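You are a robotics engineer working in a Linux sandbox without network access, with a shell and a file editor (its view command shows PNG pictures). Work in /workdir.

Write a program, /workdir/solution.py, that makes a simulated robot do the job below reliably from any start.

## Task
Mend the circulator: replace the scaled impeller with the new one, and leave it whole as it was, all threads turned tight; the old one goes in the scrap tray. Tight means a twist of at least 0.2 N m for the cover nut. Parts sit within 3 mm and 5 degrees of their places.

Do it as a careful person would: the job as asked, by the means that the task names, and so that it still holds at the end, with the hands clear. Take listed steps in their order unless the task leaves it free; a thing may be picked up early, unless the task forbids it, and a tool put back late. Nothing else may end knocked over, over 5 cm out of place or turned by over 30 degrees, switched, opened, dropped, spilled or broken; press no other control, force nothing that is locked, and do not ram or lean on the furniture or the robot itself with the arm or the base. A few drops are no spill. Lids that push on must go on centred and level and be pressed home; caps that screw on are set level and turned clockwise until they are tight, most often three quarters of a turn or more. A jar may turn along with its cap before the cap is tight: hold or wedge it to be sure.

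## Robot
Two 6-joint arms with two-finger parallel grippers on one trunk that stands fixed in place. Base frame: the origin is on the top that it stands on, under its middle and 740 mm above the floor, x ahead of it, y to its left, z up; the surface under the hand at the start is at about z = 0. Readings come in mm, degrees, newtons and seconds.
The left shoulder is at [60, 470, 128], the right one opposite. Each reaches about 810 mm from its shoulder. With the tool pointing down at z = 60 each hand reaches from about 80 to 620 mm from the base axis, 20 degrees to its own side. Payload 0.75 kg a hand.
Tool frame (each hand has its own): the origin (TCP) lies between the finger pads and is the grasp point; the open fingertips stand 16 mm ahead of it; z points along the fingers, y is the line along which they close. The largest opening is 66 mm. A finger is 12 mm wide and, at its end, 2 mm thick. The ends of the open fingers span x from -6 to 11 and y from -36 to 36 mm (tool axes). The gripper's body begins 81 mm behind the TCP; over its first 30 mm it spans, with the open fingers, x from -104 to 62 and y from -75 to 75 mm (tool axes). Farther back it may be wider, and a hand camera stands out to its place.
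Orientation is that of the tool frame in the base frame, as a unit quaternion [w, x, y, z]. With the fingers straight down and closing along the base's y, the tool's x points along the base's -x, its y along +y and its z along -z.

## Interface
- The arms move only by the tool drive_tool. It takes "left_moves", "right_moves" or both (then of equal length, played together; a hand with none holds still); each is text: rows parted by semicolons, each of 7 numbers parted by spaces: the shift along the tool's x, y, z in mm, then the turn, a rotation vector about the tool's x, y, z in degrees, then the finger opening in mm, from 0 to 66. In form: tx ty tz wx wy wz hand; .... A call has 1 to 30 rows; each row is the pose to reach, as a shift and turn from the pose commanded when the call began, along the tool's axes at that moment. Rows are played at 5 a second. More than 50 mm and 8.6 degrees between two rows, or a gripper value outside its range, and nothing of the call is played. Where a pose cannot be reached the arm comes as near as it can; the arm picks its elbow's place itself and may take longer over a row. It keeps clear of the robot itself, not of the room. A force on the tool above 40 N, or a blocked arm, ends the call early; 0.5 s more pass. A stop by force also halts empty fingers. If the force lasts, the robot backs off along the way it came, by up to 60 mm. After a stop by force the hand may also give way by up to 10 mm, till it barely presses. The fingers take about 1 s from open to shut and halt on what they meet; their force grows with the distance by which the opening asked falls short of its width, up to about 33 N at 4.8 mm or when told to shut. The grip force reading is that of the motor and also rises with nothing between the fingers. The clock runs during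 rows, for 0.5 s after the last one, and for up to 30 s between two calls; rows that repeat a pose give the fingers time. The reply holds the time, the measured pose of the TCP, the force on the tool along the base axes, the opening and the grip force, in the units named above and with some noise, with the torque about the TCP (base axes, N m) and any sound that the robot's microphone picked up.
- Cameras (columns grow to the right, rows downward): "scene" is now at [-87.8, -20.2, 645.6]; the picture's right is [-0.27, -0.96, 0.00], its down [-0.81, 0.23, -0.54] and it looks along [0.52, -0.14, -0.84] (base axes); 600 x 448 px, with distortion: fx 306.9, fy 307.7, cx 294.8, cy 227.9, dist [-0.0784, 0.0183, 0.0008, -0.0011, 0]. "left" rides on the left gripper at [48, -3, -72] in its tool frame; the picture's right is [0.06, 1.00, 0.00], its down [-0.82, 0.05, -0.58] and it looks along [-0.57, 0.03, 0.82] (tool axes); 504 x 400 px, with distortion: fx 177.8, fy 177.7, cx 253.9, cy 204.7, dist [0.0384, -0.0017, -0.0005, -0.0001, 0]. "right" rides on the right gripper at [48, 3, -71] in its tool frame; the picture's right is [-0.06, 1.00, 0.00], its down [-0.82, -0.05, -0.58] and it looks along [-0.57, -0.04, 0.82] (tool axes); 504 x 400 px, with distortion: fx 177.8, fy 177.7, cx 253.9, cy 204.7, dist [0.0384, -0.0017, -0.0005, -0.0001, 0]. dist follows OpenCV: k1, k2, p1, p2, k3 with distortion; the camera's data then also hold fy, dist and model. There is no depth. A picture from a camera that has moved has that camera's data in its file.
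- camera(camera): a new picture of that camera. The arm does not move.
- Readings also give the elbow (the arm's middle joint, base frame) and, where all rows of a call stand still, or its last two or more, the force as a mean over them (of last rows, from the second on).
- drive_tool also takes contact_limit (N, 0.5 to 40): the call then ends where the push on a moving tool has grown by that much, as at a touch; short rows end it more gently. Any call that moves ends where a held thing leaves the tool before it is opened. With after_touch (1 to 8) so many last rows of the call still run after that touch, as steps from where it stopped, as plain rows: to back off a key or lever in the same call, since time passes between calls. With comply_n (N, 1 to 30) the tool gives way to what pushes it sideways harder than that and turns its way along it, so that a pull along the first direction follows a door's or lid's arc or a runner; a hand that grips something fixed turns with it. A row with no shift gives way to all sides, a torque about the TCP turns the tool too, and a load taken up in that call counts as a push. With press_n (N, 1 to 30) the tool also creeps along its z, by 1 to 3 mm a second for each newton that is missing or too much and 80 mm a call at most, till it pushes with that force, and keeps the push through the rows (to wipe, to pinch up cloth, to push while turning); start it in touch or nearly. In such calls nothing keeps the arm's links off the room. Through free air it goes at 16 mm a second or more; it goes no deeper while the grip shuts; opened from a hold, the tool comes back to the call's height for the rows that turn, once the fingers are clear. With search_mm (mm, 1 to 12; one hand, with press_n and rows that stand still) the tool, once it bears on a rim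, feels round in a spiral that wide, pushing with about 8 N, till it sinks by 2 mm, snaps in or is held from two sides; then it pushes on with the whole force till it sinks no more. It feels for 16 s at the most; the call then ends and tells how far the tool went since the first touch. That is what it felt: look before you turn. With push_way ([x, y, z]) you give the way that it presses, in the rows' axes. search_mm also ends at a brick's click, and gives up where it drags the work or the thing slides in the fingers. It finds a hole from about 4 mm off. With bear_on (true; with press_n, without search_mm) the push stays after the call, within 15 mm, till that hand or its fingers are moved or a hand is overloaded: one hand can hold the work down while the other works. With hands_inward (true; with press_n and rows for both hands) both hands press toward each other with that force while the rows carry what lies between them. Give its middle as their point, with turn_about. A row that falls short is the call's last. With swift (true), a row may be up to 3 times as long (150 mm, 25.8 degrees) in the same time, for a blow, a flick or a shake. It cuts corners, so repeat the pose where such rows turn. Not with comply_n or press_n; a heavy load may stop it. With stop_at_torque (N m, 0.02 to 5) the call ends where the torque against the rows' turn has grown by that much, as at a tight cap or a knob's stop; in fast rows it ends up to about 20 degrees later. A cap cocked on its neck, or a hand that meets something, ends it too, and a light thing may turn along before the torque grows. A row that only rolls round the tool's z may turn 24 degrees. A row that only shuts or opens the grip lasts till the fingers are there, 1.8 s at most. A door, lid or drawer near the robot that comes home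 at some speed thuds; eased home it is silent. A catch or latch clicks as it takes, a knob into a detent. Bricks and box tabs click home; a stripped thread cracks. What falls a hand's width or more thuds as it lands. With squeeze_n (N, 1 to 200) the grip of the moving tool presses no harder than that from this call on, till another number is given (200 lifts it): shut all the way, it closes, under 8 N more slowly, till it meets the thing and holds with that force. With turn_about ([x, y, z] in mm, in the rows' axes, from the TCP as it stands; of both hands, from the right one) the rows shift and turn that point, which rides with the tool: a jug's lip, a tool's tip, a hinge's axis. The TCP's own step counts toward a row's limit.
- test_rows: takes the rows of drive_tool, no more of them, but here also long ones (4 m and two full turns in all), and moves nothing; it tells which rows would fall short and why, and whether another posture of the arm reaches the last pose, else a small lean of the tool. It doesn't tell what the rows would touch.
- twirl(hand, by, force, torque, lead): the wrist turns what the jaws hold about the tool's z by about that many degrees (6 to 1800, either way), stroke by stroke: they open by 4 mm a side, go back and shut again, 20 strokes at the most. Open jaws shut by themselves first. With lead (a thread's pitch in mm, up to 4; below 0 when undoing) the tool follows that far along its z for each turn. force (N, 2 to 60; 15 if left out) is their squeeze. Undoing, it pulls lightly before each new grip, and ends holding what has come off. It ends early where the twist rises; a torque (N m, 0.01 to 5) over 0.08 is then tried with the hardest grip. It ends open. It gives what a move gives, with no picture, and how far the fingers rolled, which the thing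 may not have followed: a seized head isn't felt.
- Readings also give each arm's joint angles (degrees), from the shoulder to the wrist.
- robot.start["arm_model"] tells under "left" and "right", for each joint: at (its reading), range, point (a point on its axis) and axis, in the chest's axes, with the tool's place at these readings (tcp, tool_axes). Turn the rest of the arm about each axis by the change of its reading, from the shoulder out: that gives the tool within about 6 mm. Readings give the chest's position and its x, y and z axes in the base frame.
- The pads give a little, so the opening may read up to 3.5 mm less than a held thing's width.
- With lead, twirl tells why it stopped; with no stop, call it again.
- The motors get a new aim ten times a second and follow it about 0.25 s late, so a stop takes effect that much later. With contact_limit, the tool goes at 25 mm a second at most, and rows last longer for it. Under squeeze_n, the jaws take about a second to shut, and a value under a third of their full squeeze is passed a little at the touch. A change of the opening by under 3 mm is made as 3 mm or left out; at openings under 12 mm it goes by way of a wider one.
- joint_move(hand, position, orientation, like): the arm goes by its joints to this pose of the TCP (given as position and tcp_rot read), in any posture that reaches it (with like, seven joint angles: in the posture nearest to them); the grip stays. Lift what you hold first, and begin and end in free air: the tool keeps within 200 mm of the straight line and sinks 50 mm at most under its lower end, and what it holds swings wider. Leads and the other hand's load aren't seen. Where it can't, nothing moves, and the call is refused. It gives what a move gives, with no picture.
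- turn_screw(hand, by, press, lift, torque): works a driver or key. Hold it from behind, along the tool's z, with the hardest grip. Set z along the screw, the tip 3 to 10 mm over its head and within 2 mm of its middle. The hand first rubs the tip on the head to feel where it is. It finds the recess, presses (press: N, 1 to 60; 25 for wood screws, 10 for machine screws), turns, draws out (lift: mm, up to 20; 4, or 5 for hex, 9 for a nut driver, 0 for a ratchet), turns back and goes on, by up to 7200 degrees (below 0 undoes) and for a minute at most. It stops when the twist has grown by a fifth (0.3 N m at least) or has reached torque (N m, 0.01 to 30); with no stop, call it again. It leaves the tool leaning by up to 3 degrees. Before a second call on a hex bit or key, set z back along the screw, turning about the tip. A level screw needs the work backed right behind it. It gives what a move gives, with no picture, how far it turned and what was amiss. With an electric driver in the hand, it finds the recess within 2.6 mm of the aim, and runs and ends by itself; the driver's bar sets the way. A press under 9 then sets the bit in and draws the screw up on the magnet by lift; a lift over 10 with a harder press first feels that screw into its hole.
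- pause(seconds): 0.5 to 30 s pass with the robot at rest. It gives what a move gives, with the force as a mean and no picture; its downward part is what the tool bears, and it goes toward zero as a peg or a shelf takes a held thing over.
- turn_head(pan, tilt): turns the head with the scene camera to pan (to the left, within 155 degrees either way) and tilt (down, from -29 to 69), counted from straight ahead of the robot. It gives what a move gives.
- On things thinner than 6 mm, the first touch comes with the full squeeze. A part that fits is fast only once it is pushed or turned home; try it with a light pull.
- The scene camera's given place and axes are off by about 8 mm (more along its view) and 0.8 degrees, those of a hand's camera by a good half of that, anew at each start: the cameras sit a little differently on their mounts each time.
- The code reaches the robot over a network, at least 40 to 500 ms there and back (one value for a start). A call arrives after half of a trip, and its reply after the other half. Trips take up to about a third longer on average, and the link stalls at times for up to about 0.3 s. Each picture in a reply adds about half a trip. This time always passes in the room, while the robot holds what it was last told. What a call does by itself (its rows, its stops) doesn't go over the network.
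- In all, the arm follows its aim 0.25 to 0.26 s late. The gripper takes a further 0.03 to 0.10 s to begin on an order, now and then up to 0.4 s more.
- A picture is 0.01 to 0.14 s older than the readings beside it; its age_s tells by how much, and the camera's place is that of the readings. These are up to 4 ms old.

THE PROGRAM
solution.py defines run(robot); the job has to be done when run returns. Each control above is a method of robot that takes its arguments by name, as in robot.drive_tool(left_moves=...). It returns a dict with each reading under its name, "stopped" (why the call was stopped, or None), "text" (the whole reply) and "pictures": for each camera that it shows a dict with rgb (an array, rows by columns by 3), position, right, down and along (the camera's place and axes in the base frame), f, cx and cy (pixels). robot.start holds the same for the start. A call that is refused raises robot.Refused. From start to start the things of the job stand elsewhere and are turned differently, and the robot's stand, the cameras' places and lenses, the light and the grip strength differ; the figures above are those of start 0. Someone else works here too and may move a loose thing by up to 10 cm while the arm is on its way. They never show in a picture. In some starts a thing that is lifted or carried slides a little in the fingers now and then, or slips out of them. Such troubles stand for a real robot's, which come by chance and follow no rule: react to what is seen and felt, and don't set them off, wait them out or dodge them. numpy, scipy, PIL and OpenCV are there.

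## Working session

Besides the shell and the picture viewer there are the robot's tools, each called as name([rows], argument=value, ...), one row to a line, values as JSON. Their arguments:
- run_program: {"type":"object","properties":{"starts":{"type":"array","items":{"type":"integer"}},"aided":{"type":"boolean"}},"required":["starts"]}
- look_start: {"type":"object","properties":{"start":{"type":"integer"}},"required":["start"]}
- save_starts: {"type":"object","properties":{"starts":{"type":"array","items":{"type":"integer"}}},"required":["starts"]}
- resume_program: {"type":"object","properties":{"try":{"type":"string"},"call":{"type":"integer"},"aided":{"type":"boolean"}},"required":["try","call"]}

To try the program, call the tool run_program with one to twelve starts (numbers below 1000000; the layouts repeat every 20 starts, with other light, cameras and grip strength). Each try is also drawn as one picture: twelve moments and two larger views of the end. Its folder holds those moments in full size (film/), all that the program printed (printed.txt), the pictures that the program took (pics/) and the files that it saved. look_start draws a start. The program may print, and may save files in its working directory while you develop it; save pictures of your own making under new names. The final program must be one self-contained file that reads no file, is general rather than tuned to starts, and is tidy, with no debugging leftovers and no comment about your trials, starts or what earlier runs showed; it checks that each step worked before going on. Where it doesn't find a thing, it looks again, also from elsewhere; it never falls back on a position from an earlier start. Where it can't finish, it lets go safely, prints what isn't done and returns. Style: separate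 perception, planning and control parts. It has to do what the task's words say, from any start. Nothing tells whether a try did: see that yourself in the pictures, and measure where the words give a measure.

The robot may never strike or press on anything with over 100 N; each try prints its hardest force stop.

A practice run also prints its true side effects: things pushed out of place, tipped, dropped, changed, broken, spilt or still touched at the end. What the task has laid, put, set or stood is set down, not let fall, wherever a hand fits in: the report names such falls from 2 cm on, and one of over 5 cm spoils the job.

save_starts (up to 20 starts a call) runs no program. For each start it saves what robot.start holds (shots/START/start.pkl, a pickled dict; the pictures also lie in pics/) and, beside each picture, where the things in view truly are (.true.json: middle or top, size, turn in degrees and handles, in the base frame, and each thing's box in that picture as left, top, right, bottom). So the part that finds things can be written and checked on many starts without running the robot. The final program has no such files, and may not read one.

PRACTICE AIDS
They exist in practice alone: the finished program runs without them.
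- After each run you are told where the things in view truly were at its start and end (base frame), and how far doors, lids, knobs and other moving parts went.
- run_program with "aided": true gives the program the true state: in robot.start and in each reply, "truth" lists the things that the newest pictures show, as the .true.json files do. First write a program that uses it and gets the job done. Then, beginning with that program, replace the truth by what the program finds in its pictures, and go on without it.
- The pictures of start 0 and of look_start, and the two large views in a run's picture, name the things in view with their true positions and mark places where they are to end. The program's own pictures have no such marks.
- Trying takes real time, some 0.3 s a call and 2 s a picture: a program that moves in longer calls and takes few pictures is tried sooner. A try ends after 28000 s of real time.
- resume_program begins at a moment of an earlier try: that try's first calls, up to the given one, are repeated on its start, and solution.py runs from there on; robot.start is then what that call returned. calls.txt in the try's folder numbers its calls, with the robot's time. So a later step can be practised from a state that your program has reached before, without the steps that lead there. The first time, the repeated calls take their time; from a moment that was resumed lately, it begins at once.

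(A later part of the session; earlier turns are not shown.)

```bash
cd /workdir; ls; ls dev; wc -l dev/p*.py dev/dbg.py; cat dev/mk.sh; cat dev/p0_geom.py dev/p1_view.py
```

```text
__pycache__
dev
pics
runs
shots
solution.py
start0
tmp
ba0.py
ba1.py
base.py
c1.py
c2.py
c3.py
d2.py
d3.py
d4.py
dbg.py
dims.py
e1.py
e2.py
e3.py
e4.py
e5.py
e6.py
g1.py
joint.py
mk.sh
mont.py
old_ctl.py
p0_geom.py
p1_view.py
p2_models.py
p3_find.py
p4_plan.py
p5_ctl.py
p6_job.py
t1.py
t2.py
t3.py
t4.py
t5.py
t6.py
t7.py
util.py
v1.py
v2.py
zoom.py
   77 dev/p0_geom.py
  244 dev/p1_view.py
  149 dev/p2_models.py
  167 dev/p3_find.py
  207 dev/p4_plan.py
  203 dev/p5_ctl.py
  431 dev/p6_job.py
   74 dev/dbg.py
 1552 total
cd /workdir; cat dev/p[0-9]_*.py dev/dbg.py $( [ -n "$1" ] && echo dev/$1.py ) > solution.py; python3 -m py_compile solution.py
import cv2
import numpy as np
from scipy.spatial.transform import Rotation

# ======================================================================================
# Geometry. Poses are 4x4 matrices, lengths are in mm and angles in degrees.
# ======================================================================================

UP = np.array([0.0, 0.0, 1.0])
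FINGERS_DOWN = np.diag([-1.0, 1.0, -1.0])


def rot(vector):
    return Rotation.from_rotvec(np.radians(vector)).as_matrix()


def rot_vector(matrix):
    return np.degrees(Rotation.from_matrix(matrix).as_rotvec())


def pose(position=(0, 0, 0), rotation=None):
    T = np.eye(4)
    T[:3, 3] = position
    if rotation is not None:
        T[:3, :3] = rotation
    return T


def upright(position, yaw=0.0):
    return pose(position, rot([0, 0, yaw]))


def pointing_down(position, yaw):
    return pose(position, rot([0, 0, yaw]) @ FINGERS_DOWN)


def inverse(T):
    return pose(-T[:3, :3].T @ T[:3, 3], T[:3, :3].T)


def apply(T, points):
    return np.asarray(points, float) @ T[:3, :3].T + T[:3, 3]


def shifted(T, shift):
    return pose(T[:3, 3] + shift, T[:3, :3])


def turned(T, turn, about):
    """T turned by a rotation vector about a point, both in T's parent frame."""
    R = rot(turn)
    return pose(R @ (T[:3, 3] - about) + about, R @ T[:3, :3])


def yaw_of(T):
    """Heading of an upright thing or of a hand that points down (both keep y level)."""
    return np.degrees(np.arctan2(-T[0, 1], T[1, 1]))


def wrap(angle, period=360.0):
    return (angle + period / 2) % period - period / 2


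def norm(vector):
    return float(np.linalg.norm(vector))


def angle_between(a, b):
    return np.degrees(np.arctan2(norm(np.cross(a, b)), np.dot(a, b)))


def turn_onto(a, b):
    """The smallest rotation vector that takes direction a to direction b."""
    axis = np.cross(a, b)
    return axis / max(norm(axis), 1e-9) * angle_between(a, b)


# ======================================================================================
# Perception, part 1: pictures, wire models, and fitting a model's edges to a picture.
# ======================================================================================

class View:
    """A picture with its lens; `pose` is the camera's place as the robot reads it."""

    def __init__(self, picture):
        self.rgb = np.ascontiguousarray(picture["rgb"])
        self.height, self.width = self.rgb.shape[:2]
        axes = np.array([picture["right"], picture["down"], picture["along"]], float).T
        self.pose = pose(picture["position"], Rotation.from_matrix(axes).as_matrix())
        self.focal = np.array([picture["f"], picture.get("fy", picture["f"])], float)
        self.centre = np.array([picture["cx"], picture["cy"]], float)
        self.dist = np.array(picture.get("dist", np.zeros(5)), float)
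        self.hidden = np.zeros((self.height, self.width), bool)
        tone = np.sqrt(self.rgb.astype(np.float32) / 255 + 0.02)
        self.tone = cv2.GaussianBlur(tone, (0, 0), 0.7)
        self.grad_x = cv2.Sobel(self.tone, cv2.CV_32F, 1, 0, scale=1 / 8)
        self.grad_y = cv2.Sobel(self.tone, cv2.CV_32F, 0, 1, scale=1 / 8)

    def project(self, points):
        """Pixels of points in the camera's frame."""
        depth = np.maximum(points[..., 2], 1.0)
        x, y = np.clip(points[..., 0] / depth, -2.5, 2.5), np.clip(points[..., 1] / depth, -2.5, 2.5)
        k1, k2, p1, p2, k3 = self.dist
        r2 = x * x + y * y
        held = np.minimum(r2, 4.0)
        gain = 1 + held * (k1 + held * (k2 + held * k3))
        u = x * gain + 2 * p1 * x * y + p2 * (r2 + 2 * x * x)
        v = y * gain + p1 * (r2 + 2 * y * y) + 2 * p2 * x * y
        return np.stack([u, v], -1) * self.focal + self.centre

    def rays(self, pixels):
        """Directions in the camera's frame through pixels."""
        ideal = (np.asarray(pixels, float).reshape(-1, 2) - self.centre) / self.focal
        flat = cv2.undistortPoints(ideal[:, None], np.eye(3), self.dist)[:, 0]
        return np.c_[flat, np.ones(len(flat))]

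    def hide(self, polygon):
        mask = cv2.fillPoly(np.zeros(self.hidden.shape, np.uint8), [np.round(polygon).astype(np.int32)], 1)
        self.hidden |= cv2.dilate(mask, np.ones((7, 7), np.uint8)) > 0

    def shows(self, pixels, border=3):
        u, v = np.round(pixels[..., 0]).astype(int), np.round(pixels[..., 1]).astype(int)
        inside = (u >= border) & (u < self.width - border) & (v >= border) & (v < self.height - border)
        return inside & ~self.hidden[np.clip(v, 0, self.height - 1), np.clip(u, 0, self.width - 1)]

    def sample(self, image, pixels):
        grid = np.asarray(pixels, np.float32)
        flat = grid.reshape(-1, grid.shape[-2], 2)
        values = cv2.remap(image, flat[..., 0], flat[..., 1], cv2.INTER_LINEAR,
                           borderMode=cv2.BORDER_REPLICATE)
        return values.reshape(grid.shape[:-1] + image.shape[2:])

    def edge_strength(self, pixels, normals):
        """Colour contrast across each normal, less what runs along the edge."""
        gx, gy = self.sample(self.grad_x, pixels), self.sample(self.grad_y, pixels)
        nx, ny = normals[..., 0, None], normals[..., 1, None]
        across = np.linalg.norm(gx * nx + gy * ny, axis=-1)
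        along = np.linalg.norm(gy * nx - gx * ny, axis=-1)
        return across, along


class Model:
    """Edges that a thing shows, and the upright solids that hide them. An edge with a `drop`
    tops a wall of that height; only the wall's outline counts, so on the near side its foot."""

    def __init__(self):
        self.points, self.tangents = np.zeros((0, 3)), np.zeros((0, 3))
        self.drops, self.labels = np.zeros(0), np.zeros(0, object)
        self.cylinders, self.boxes, self.flanks = [], [], []

    def circle(self, label, centre, radius, step=1.5, drop=0.0):
        a = np.linspace(0, 2 * np.pi, max(12, int(2 * np.pi * round(radius) / step)), endpoint=False)
        ring = np.c_[np.cos(a), np.sin(a), 0 * a]
        self._add(label, centre + radius * ring, np.cross(UP, ring), drop)

    def path(self, label, corners, count, drop=0.0):
        """Straight edges through the corners, counter-clockwise as seen from above."""
        share = (np.arange(count)[:, None] + 0.5) / count
        corners = np.array(corners, float)
        for start, end in zip(corners[:-1], corners[1:]):
            way = (end - start) / norm(end - start)
            self._add(label, start + share * (end - start), np.tile(way, (count, 1)), drop)

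    def rectangle(self, label, low, high, z, count, drop=0.0):
        (x0, y0), (x1, y1) = low, high
        self.path(label, [(x0, y0, z), (x1, y0, z), (x1, y1, z), (x0, y1, z), (x0, y0, z)], count, drop)

    def cylinder(self, xy, radius, z0, z1, flank=None):
        """A solid; with a label for `flank`, its two upright outline edges are fitted too."""
        self.cylinders.append((xy[0], xy[1], radius, z0, z1))
        if flank:
            self.flanks.append((flank, xy[0], xy[1], radius, z0, z1))

    def box(self, low, high):
        self.boxes.append((np.array(low, float), np.array(high, float)))

    def include(self, other, at):
        """Adds another model's edges and round solids, shifted to a point."""
        x, y, z = at
        self._add(other.labels, other.points + at, other.tangents, other.drops)
        self.cylinders += [(a + x, b + y, radius, z0 + z, z1 + z) for a, b, radius, z0, z1 in other.cylinders]

    def _add(self, label, points, tangents, drop):
        self.points, self.tangents = np.vstack([self.points, points]), np.vstack([self.tangents, tangents])
        self.drops = np.r_[self.drops, np.full(len(points), drop)]
        self.labels = np.r_[self.labels, np.full(len(points), label, object)]

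    def edges(self, eye):
        """All edge points, with tangents and labels, for an eye in the model's frame."""
        facing = ((eye - self.points) * np.cross(self.tangents, UP)).sum(1) > 0
        points, tangents, labels = [self.points - np.outer(self.drops * facing, UP)], [self.tangents], [self.labels]
        for label, x, y, radius, z0, z1 in self.flanks:
            away = eye[:2] - (x, y)
            spread = np.arccos(min(1.0, radius / max(norm(away), 1e-6)))
            heights = np.linspace(z0, z1, max(2, round((z1 - z0) / 2.5)) + 2)[1:-1]
            for a in np.arctan2(away[1], away[0]) + np.array([-spread, spread]):
                points.append((x + radius * np.cos(a), y + radius * np.sin(a), 0) + np.outer(heights, UP))
                tangents.append(np.tile(UP, (len(heights), 1)))
                labels.append(np.full(len(heights), label, object))
        return np.vstack(points), np.vstack(tangents), np.concatenate(labels)

    def blocks(self, eye, points, margin=-0.15):
        """Which points lie behind one of the solids, each grown by the margin."""
        ray = eye - points
        ray = np.where(np.abs(ray) < 1e-9, 1e-9, ray)
        blocked = np.zeros(len(points), bool)
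        square = ray[:, 0] ** 2 + ray[:, 1] ** 2
        for x, y, radius, z0, z1 in self.cylinders:
            off = points[:, :2] - (x, y)
            half = (off * ray[:, :2]).sum(1)
            root = half ** 2 - square * ((off ** 2).sum(1) - (radius + margin) ** 2)
            reach = np.sqrt(np.maximum(root, 0))
            a, b = (z0 - margin - points[:, 2]) / ray[:, 2], (z1 + margin - points[:, 2]) / ray[:, 2]
            enter = np.maximum(np.maximum((-half - reach) / square, np.minimum(a, b)), 0)
            leave = np.minimum(np.minimum((-half + reach) / square, np.maximum(a, b)), 1)
            blocked |= (root > 0) & (enter < leave)
        for low, high in self.boxes:
            a, b = (low - margin - points) / ray, (high + margin - points) / ray
            blocked |= np.maximum(np.minimum(a, b).max(1), 0) < np.minimum(np.maximum(a, b).min(1), 1)
        return blocked


def visible_edges(view, model, T, others=()):
    """The model's edges in sight at the pose T (camera from model); `others` may hide them."""
    eye = inverse(T)[:3, 3]
    points, tangents, labels = model.edges(eye)
    seen = apply(T, points)
    keep = ~model.blocks(eye, points) & view.shows(view.project(seen)) & (seen[:, 2] > 15)
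    for other, place in others:
        back = inverse(place)
        keep &= ~other.blocks(back[:3, 3], apply(back, seen), margin=1.5)
    return points[keep], tangents[keep], labels[keep]


def edge_pixels(view, T, points, tangents):
    seen = apply(T, points)
    pixels = view.project(seen)
    along = view.project(seen + 0.1 * tangents @ T[:3, :3].T) - pixels
    along /= np.maximum(np.linalg.norm(along, axis=1, keepdims=True), 1e-9)
    return pixels, np.c_[-along[:, 1], along[:, 0]]


EDGE_FLOOR = 0.012


def edge_offsets(view, pixels, normals, reach):
    """Offset along each normal to the likeliest edge within reach, and its weight."""
    steps = np.arange(-reach - 1, reach + 1.01, 0.5)
    across, along = view.edge_strength(pixels[:, None] + steps[:, None] * normals[:, None], normals[:, None])
    left, mid, right = across[:, :-2], across[:, 1:-1], across[:, 2:]
    peak = (mid >= left) & (mid > right) & (mid > EDGE_FLOOR) & (along[:, 1:-1] < 0.8 * mid)
    merit = peak * mid / (mid + 3 * EDGE_FLOOR) * np.exp(-0.5 * (steps[1:-1] / (0.6 * reach + 0.3)) ** 2)
    best, row = merit.argmax(1), np.arange(len(pixels))
    a, b, c = left[row, best], mid[row, best], right[row, best]
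    offset = steps[1:-1][best] + 0.25 * (a - c) / np.minimum(a - 2 * b + c, -1e-9) * peak[row, best]
    return offset, peak[row, best] * b / (b + 2 * EDGE_FLOOR)


class Fit:
    """A model's pose in the camera's frame, and how well the picture bears it out."""

    def __init__(self, T, hits=np.zeros(0, bool), labels=np.zeros(0, object), spread=np.eye(6) * 1e4):
        self.T, self.hits, self.labels, self.spread = T, hits, labels, spread
        self.count = int(hits.sum())
        self.score = self.count / (len(hits) + 5)

    def share(self, label):
        chosen = self.labels == label
        return self.hits[chosen].sum() / (chosen.sum() + 2)


def fit_edges(view, model, T, pivot, slack, prior=None, others=(), reaches=(5, 3, 2, 1.5, 1.5), axes=None):
    """Refines T. `slack` holds how far the prior may be off: three shifts and three turns
    about the pivot (a point of the model), along `axes` (by default the model's own)."""
    prior = T if prior is None else prior
    axes = prior[:3, :3] if axes is None else axes
    stiffness = np.diag(1 / np.square(slack))
    for reach in reaches:
        points, tangents, labels = visible_edges(view, model, T, others)
        if len(points) < 8:
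            return Fit(T)
        pixels, normals = edge_pixels(view, T, points, tangents)
        offsets, weights = edge_offsets(view, pixels, normals, reach)
        targets = pixels + offsets[:, None] * normals
        for _ in range(3):
            seen, about = apply(T, points), apply(T, pivot)
            pixels = view.project(seen)
            errors = ((targets - pixels) * normals).sum(1)
            slope = np.stack([((view.project(seen + 0.01 * e) - pixels) * normals).sum(1) / 0.01
                              for e in np.eye(3)], 1)
            jacobian = np.c_[slope @ axes, np.radians(np.cross(seen - about, slope)) @ axes]
            trust = 0.5 * weights / (1 + (errors / (0.3 * reach)) ** 2)
            drift = np.r_[(about - apply(prior, pivot)) @ axes, rot_vector(T[:3, :3] @ prior[:3, :3].T) @ axes]
            normal = jacobian.T @ (trust[:, None] * jacobian) + stiffness
            step = np.linalg.solve(normal, jacobian.T @ (trust * errors) - stiffness @ drift)
            T = shifted(turned(T, axes @ step[3:], about), axes @ step[:3])
    return Fit(T, (weights > 0) & (np.abs(errors) < 0.9), labels, np.linalg.inv(normal))


def best_shifts(view, model, T, pivot, radius, others=(), count=3):
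    """Poses that slide T across the picture, up to `radius` pixels, to where edges agree best."""
    points, tangents, _ = visible_edges(view, model, T, others)
    if len(points) < 8:
        return []
    thin = max(1, len(points) // 160)
    pixels, normals = edge_pixels(view, T, points[::thin], tangents[::thin])
    steps = np.arange(-radius, radius + 0.1, 1.5)
    grid = np.stack(np.meshgrid(steps, steps), -1).reshape(-1, 2)
    across, along = view.edge_strength(pixels[:, None] + grid, normals[:, None])
    merit = (np.maximum(across - along, 0) / (across + 2 * EDGE_FLOOR)).mean(0).astype(np.float32)
    merit = merit.reshape(len(steps), -1)
    peaks = np.flatnonzero(merit >= cv2.dilate(merit, np.ones((5, 5), np.uint8)))
    about = apply(T, pivot)
    middle = view.project(about)
    found = []
    for i in peaks[np.argsort(-merit.flat[peaks])][:count]:
        ray = view.rays(middle + grid[i])[0]
        found.append((merit.flat[i], turned(T, turn_onto(about, ray), np.zeros(3))))
    return found
```

```bash
cd /workdir; cat dev/p2_models.py dev/p3_find.py
```

```text
# ======================================================================================
# Perception, part 2: the shapes and colours of the fingers, the circulator and its parts.
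# The pump's frame stands on the table under the shaft, x towards the outlet, y along the
# studs. A part's frame lies in the middle of its underside.
# ======================================================================================

STUD_Y, STUD_TOP, SHAFT_TOP, RIM_Z = 56.0, 129.0, 112.0, 106.0
THREAD_PITCH, THREAD_LENGTH = 1.0, 6.0
TRAY_HALF, TRAY_FLOOR, TRAY_RIM = np.array([70.0, 55.0]), 4.0, 30.0


def finger_corners(width, side):
    """The near and far corners of a fingertip, and a point up the edge from each."""
    corners = np.array([(15.57, 17.65, -20), (8.35, 0.42, 17.09), (-1.42, 0.03, 16.03), (-14.58, 3.72, -20)])
    return corners * (1, side, 1) + (0, side * width / 2, 0)


def finger_model(width):
    model = Model()
    for side in (1, -1):
        near_root, near, far, far_root = finger_corners(width, side)
        model.path("finger", [near, near_root], 30)
        model.path("finger", [near, far], 10)
        model.path("finger", [far, far_root], 30)
    return model


def add_ears(model, z, thickness):
    for side in (1, -1):
        corners = np.array([(10.9, 42, z), (10.9, 67.2, z), (-10.9, 67.2, z), (-10.9, 42, z)])
        model.path("ear", corners * (side, side, 1), 12, drop=thickness)


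def pump_model():
    model = Model()
    model.rectangle("plate", (-55.6, -65.5), (55.6, 65.5), 3.7, 40, drop=3.7)
    for x in (44.5, -44.5):
        for y in (54.9, -54.9):
            model.circle("washer", (x, y, 4.6), 7.35, 2)
    model.cylinder((0, 0), 41, 5, 80)
    model.box((-45.4, -22.1, 25), (-20, 22.1, 55))
    model.rectangle("terminal", (-45.4, -22.1), (-20, 22.1), 55, 10)
    model.box((20, -32, 84), (75, -8, RIM_Z - 1))
    model.cylinder((0, 0), 41.6, 81.7, RIM_Z, "housing")
    model.circle("housing", (0, 0, 81.7), 41.6, 2.5)
    for radius in (28.9, 33.1, 36.0, 41.6):
        model.circle("rim", (0, 0, RIM_Z), radius, 2.5)
    model.box((-10.9, -67, 96.3), (10.9, 67, 104.5))
    add_ears(model, 104.6, 8.4)
    model.circle("shaft", (0, 0, SHAFT_TOP), 2.75, 1)
    for side in (1, -1):
        model.circle("stud", (0, side * STUD_Y, STUD_TOP - 0.4), 2.0)
        model.cylinder((0, side * STUD_Y), 3.05, 113, STUD_TOP - 2, "stud")
    return model


def nut_model():
    model = Model()
    model.cylinder((0, 0), 13.15, 6.7, 15, "head")
    model.cylinder((0, 0), 7.5, 0, 6.7)
    model.circle("head", (0, 0, 16), 13.15, 1.2)
    model.circle("head", (0, 0, 6.7), 13.15, 1.2)
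    model.circle("bore", (0, 0, 16), 3.1, 1)
    return model


def cover_model():
    model = Model()
    model.cylinder((0, 0), 13.3, 8.6, 36, "pipe")
    for radius, z in ((13.3, 36), (10.25, 36), (13.3, 8.6)):
        model.circle("pipe", (0, 0, z), radius)
    model.circle("glass", (0, 0, 8), 42, 2.5, drop=8)
    add_ears(model, 8, 8)
    for side in (1, -1):
        model.circle("ear", (0, side * STUD_Y, 8), 3.95)
    return model


def impeller_model():
    model = Model()
    model.cylinder((0, 0), 8.05, 10, 26, "hub")
    model.cylinder((0, 0), 25.8, 0.3, 3)
    model.circle("hub", (0, 0, 26), 8.05, 1.2)
    model.circle("bore", (0, 0, 26), 4.1, 1)
    model.circle("disc", (0, 0, 3.4), 26, 2, drop=3)
    return model


def patch(half_x, half_y, at=(0, 0), step=2.0):
    """Points that fill a rectangle."""
    x, y = np.meshgrid(*(np.linspace(-h, h, int(2 * h / step) + 1) for h in (half_x, half_y)))
    return np.c_[x.ravel(), y.ravel()] + at


def ring(inner, outer, at=(0, 0), step=2.0):
    points = patch(outer, outer, step=step)
    radius = np.hypot(*points.T)
    return points[(radius >= inner) & (radius <= outer)] + at


def band(inner, outer, step=2.0):
    """Points between two rectangles, given by their half sizes."""
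    points = patch(*outer, step=step)
    return points[(np.abs(points) >= inner).any(1)]


def mirrored(points):
    return np.vstack([points * (x, y) for x in (1, -1) for y in (1, -1)])


# A thing's signs: which stuff shows at which height and where, as seen from above.
PUMP_SIGNS = [("grey", 4, band((46, 56), (52, 62))), ("table", 0, band((64, 74), (74, 84))),
              ("blue", 50, ring(0, 45)), ("thing", RIM_Z, ring(0, 38)),
              ("thing", RIM_Z, mirrored(patch(6, 10, (0, STUD_Y))))]
OUTLET_SIGN = ("brass", 95, patch(10, 8, (64, -20)))
TRAY_SIGNS = [("red", TRAY_RIM, band(TRAY_HALF - 14, TRAY_HALF - 3)), ("red", TRAY_RIM, patch(*TRAY_HALF)),
              ("not red", TRAY_RIM, band(TRAY_HALF + 3, TRAY_HALF + 14))]
TRAY_YAWS = range(0, 180, 10)


class Kind:
    """A sort of part. `grip` is the height of the TCP over its underside when it is held and
    `width` the opening then; `seat` is the height of its underside in the pump, `pin` that of
    the tip of the shaft or stud that it goes on; `yaws` are the headings that differ."""

    def __init__(self, model, signs, radius, height, grip, width, seat, pin, yaws=(0,)):
        self.model, self.signs, self.radius, self.height = model, signs, radius, height
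        self.grip, self.width, self.seat, self.pin, self.yaws = grip, width, seat, pin, yaws
        self.opening = width + 18
        self.pivot = UP * height / 2


NUT = Kind(nut_model(), [("grey", 14, ring(0, 10)), ("table", 8, ring(22, 30))],
           radius=13, height=16, grip=21, width=24.5, seat=114, pin=STUD_TOP)
COVER = Kind(cover_model(), [("grey", 6, ring(14, 37)), ("grey", 6, mirrored(patch(7, 9, (0, 54)))),
                             ("table", 4, mirrored(np.vstack([patch(6, 8, (26, 56)), patch(5, 12, (54, 12))])))],
             radius=68, height=36, grip=29, width=26, seat=RIM_Z, pin=STUD_TOP, yaws=range(0, 180, 10))
NEW_IMPELLER = Kind(impeller_model(), [("brass", 6, ring(0, 22)), ("thing", 6, ring(14, 22)),
                                       ("table", 3, ring(33, 42))],
                    radius=26, height=26, grip=30, width=15, seat=92, pin=SHAFT_TOP)
OLD_IMPELLER = Kind(impeller_model(), [("grey", 6, ring(0, 14)), ("grey", 6, ring(14, 22)),
                                       ("not grey", 3, ring(33, 42))],
                    radius=26, height=26, grip=30, width=15, seat=92, pin=SHAFT_TOP)
BARE_PUMP, WHOLE_PUMP = pump_model(), pump_model()
WHOLE_PUMP.include(COVER.model, (0, 0, COVER.seat))
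WHOLE_PUMP.include(NUT.model, (0, STUD_Y, NUT.seat))
WHOLE_PUMP.include(NUT.model, (0, -STUD_Y, NUT.seat))


# ======================================================================================
# Perception, part 3: finding things, roughly by their colours and finely by their edges.
# ======================================================================================

def ramp(values, none, full):
    return np.clip((values - none) / (full - none), 0, 1)


class Plan:
    """A picture laid out on level planes round a point, its colours judged against the table's."""

    CELL = 3.0

    def __init__(self, view, camera, centre, half):
        self.view, self.camera = view, camera
        self.xy = np.stack(np.meshgrid(*(c + np.arange(-h, h + 1, self.CELL) for c, h in zip(centre, half)),
                                       indexing="ij"), -1)
        logs = np.log(cv2.GaussianBlur(view.rgb.astype(np.float32), (0, 0), 0.8) + 8)
        self.colour = np.dstack([logs.mean(2), logs[..., 0] - logs[..., 1], logs[..., 2] - logs[..., 1]])
        self.layers, self.table = {}, np.zeros(3, np.float32)
        colour, seen = self.layer(0)
        if seen.any():
            self.table = self.commonest(colour[seen])

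    @staticmethod
    def commonest(colours):
        counts, reds, blues = np.histogram2d(colours[:, 1], colours[:, 2], 50, ((-0.2, 0.35), (-0.5, 0.05)))
        i, j = np.unravel_index(cv2.GaussianBlur(counts, (0, 0), 1.5).argmax(), counts.shape)
        off = np.abs(colours[:, 1:] - (reds[i], blues[j])).max(1)
        return np.median(colours[off <= off.min() + 0.06], 0)

    def layer(self, z):
        if z not in self.layers:
            seen = apply(inverse(self.camera), np.dstack([self.xy, np.full(self.xy.shape[:2], z)]))
            pixels = self.view.project(seen)
            self.layers[z] = self.view.sample(self.colour, pixels), self.view.shows(pixels) & (seen[..., 2] > 20)
        return self.layers[z]

    def stuff(self, name, z):
        """How much each cell at height z looks like a stuff, from 0 to 1, and which cells are seen."""
        colour, seen = self.layer(z)
        light, red, blue = np.moveaxis(colour - self.table, -1, 0)
        cool = blue - red
        table = ramp(np.abs(cool), 0.14, 0.07) * ramp(np.abs(red), 0.1, 0.05) * ramp(light, -1.3, -0.9)
        kinds = {"table": table, "thing": 1 - table, "red": ramp(red, 0.4, 0.65), "blue": ramp(cool, 0.55, 0.8),
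                 "grey": ramp(cool, 0.05, 0.12) * ramp(red, 0.15, 0.05),
                 "brass": ramp(blue, -0.1, -0.25) * ramp(red, 0.55, 0.4)}
        return (1 - kinds[name[4:]] if name.startswith("not ") else kinds[name]), seen

    def share(self, values, seen, points):
        """For each cell, the mean value at the points round it; unseen ones count for little."""
        cells = np.round(points / self.CELL).astype(int)
        reach = np.abs(cells).max()
        kernel = np.zeros((2 * reach + 1, 2 * reach + 1), np.float32)
        np.add.at(kernel, tuple((cells + reach).T), 1 / len(cells))
        total, weight = (cv2.filter2D(a.astype(np.float32), -1, kernel, borderType=cv2.BORDER_CONSTANT)
                         for a in (values * seen, seen))
        return np.maximum(total, 0) / (0.75 * weight + 0.25)

    def rate(self, sign, T):
        """How well one sign holds for a thing at the pose T."""
        name, z, points = sign
        values, seen = self.stuff(name, round(z + T[2, 3]))
        cells = np.round((points @ T[:2, :2].T + T[:2, 3] - self.xy[0, 0]) / self.CELL).astype(int)
        at = tuple(np.clip(cells, 0, np.array(seen.shape) - 1).T)
        return float((values * seen)[at].sum() / (seen[at].sum() + 1))

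    def spot(self, signs, yaws=(0,), taken=(), count=1):
        """The likeliest upright poses of a thing with these signs, as (score, pose), best first.
        `taken` lists (xy, radius) of places where it cannot be."""
        maps = [self.stuff(name, z) for name, z, _ in signs]
        scores = np.array([np.prod([self.share(*found, points @ rot([0, 0, yaw])[:2, :2].T)
                                    for found, (_, _, points) in zip(maps, signs)], 0) for yaw in yaws])
        best, found = scores.max(0) ** (1 / len(signs)), []
        for _ in range(count):
            for xy, radius in [*taken, *((T[:2, 3], 30) for _, T in found)]:
                best[np.linalg.norm(self.xy - xy, axis=-1) < radius] = 0
            i, j = np.unravel_index(cv2.GaussianBlur(best, (0, 0), 1).argmax(), best.shape)
            found.append((float(best[i, j]), upright((*self.xy[i, j], 0), yaws[scores[:, i, j].argmax()])))
        return found


def find_mount(view, width, given):
    """The tool's pose in the hand camera's frame, from the outline of the open fingers."""
    model = finger_model(width)
    points, tangents, _ = (a[::2] for a in model.edges(np.zeros(3)))
    trials = [shifted(given, (x, y, z)) for x in range(-12, 13, 2) for y in range(-14, 15, 2)
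              for z in range(-21, 22, 3)]
    merit = []
    for T in trials:
        pixels, normals = edge_pixels(view, T, points, tangents)
        step = view.sample(view.tone, pixels + 4 * normals) - view.sample(view.tone, pixels - 4 * normals)
        merit.append(np.minimum(np.abs(step.sum(-1)), 0.6)[view.shows(pixels)].sum())
    fits = [fit_edges(view, model, trials[i], (0, 0, 16), (6, 6, 6, 0.5, 0.5, 0.5), given,
                      reaches=(6, 4, 3, 2, 1.5)) for i in np.argsort(merit)[::-1][:6]]
    return max(fits, key=lambda fit: fit.score)


def hide_fingers(view, mount, width):
    for side in (1, -1):
        corners = finger_corners(width, side)
        corners[3] += (corners[3] - corners[2]) * 0.8
        outline = view.project(apply(mount, corners))
        rim = view.width if side > 0 else 0
        polygon = np.vstack([[rim, view.height + 400], [rim, outline[0, 1] - 3], outline,
                             [outline[3, 0], view.height + 400]])
        view.hide(polygon)


def hide_part(view, kind, T):
    view.hide(cv2.convexHull(view.project(apply(T, kind.model.points)).astype(np.float32))[:, 0])


def fit_near(view, model, prior, pivot, slack, radius, nudges=((0, 0, 0, 0),), others=(), count=3):
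    """The best fit within `radius` pixels of the prior. Each nudge is a further pose to start
    from: a rise and a rotation vector in the model's frame."""
    seeds = [prior @ turned(pose(UP * rise), turn, pivot) for rise, *turn in nudges]
    shifts = [s for T in seeds for s in best_shifts(view, model, T, pivot, radius, others, 2)]
    starts = [prior] + [T for _, T in sorted(shifts, key=lambda s: -s[0])[:count]]
    best = max((fit_edges(view, model, T, pivot, slack, prior, others) for T in starts), key=lambda fit: fit.score)
    again = fit_edges(view, model, best.T, pivot, slack, prior, others, (4, 2, 1.5, 1.5))
    return max(best, again, key=lambda fit: fit.score)


def fit_pump(view, prior, others=(), wide=False):
    """The pump's pose in the camera's frame, searched near the prior or widely round it."""
    if not wide:
        return fit_near(view, BARE_PUMP, prior, UP * 100, (5, 5, 5, 1.5, 1.5, 1.5), 12, others=others)
    nudges = [(rise, x, y, yaw) for rise in (-14, 0, 14) for yaw in (-5, 0, 5)
              for x, y in ((0, 0), (4, 0), (-4, 0), (0, 4), (0, -4))]
    return fit_near(view, BARE_PUMP, prior, UP * 100, (15, 15, 15, 4, 4, 4), 36, nudges, others, 8)


def find_pump(plan):
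    """The pose of the assembled pump from a plan of the whole table, or None."""
    found = []
    for score, rough in plan.spot(PUMP_SIGNS, range(0, 180, 30), count=2):
        seeds = [inverse(plan.camera) @ upright(rough[:3, 3], yaw) for yaw in range(0, 180, 9)]
        shifts = [s for T in seeds for s in best_shifts(plan.view, WHOLE_PUMP, T, UP * 60, 22, count=1)]
        for _, T in sorted(shifts, key=lambda s: -s[0])[:8]:
            T = plan.camera @ T
            prior = inverse(plan.camera) @ upright(apply(T, UP * 60) * (1, 1, 0), yaw_of(T))
            fit = fit_near(plan.view, WHOLE_PUMP, prior, UP * 60, (20, 20, 3, 0.5, 0.5, 10), 6)
            found.append((score * fit.score, plan.camera @ fit.T))
    score, T = max(found, key=lambda f: f[0], default=(0, None))
    if score < 0.25:
        return None
    both_ways = [upright(apply(T, UP * 60) * (1, 1, 0), yaw_of(T) + yaw) for yaw in (0, 180)]
    return max(both_ways, key=lambda T: plan.rate(OUTLET_SIGN, T))


def fit_standing(view, kind, prior, radius=12, others=()):
    """A part that stands upright near the prior, in the camera's frame."""
    shaped = len(kind.yaws) > 1
    nudges = [(0, 0, 0, yaw) for yaw in ((-6, 0, 6) if shaped else (0,))]
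    return fit_near(view, kind.model, prior, kind.pivot, (8, 8, 3, 1, 1, 10 if shaped else 0.1), radius, nudges, others)


def fit_held(view, kind, prior):
    """A part between the fingers, where it may have slid or tipped, in the camera's frame."""
    twist = 3 if len(kind.yaws) > 1 else 0.1
    fit = fit_near(view, kind.model, prior, kind.pivot, (2, 2, 1.5, 1, 1, twist), 6)
    nudges = [(rise, 0, tip, 0) for rise in (-6, -3, 0) for tip in (-12, -6, 0, 6, 12)]
    slid = fit_near(view, kind.model, prior, kind.pivot, (5, 5, 5, 6, 6, twist), 15, nudges, count=4)
    return slid if slid.score > fit.score + 0.04 else fit
```

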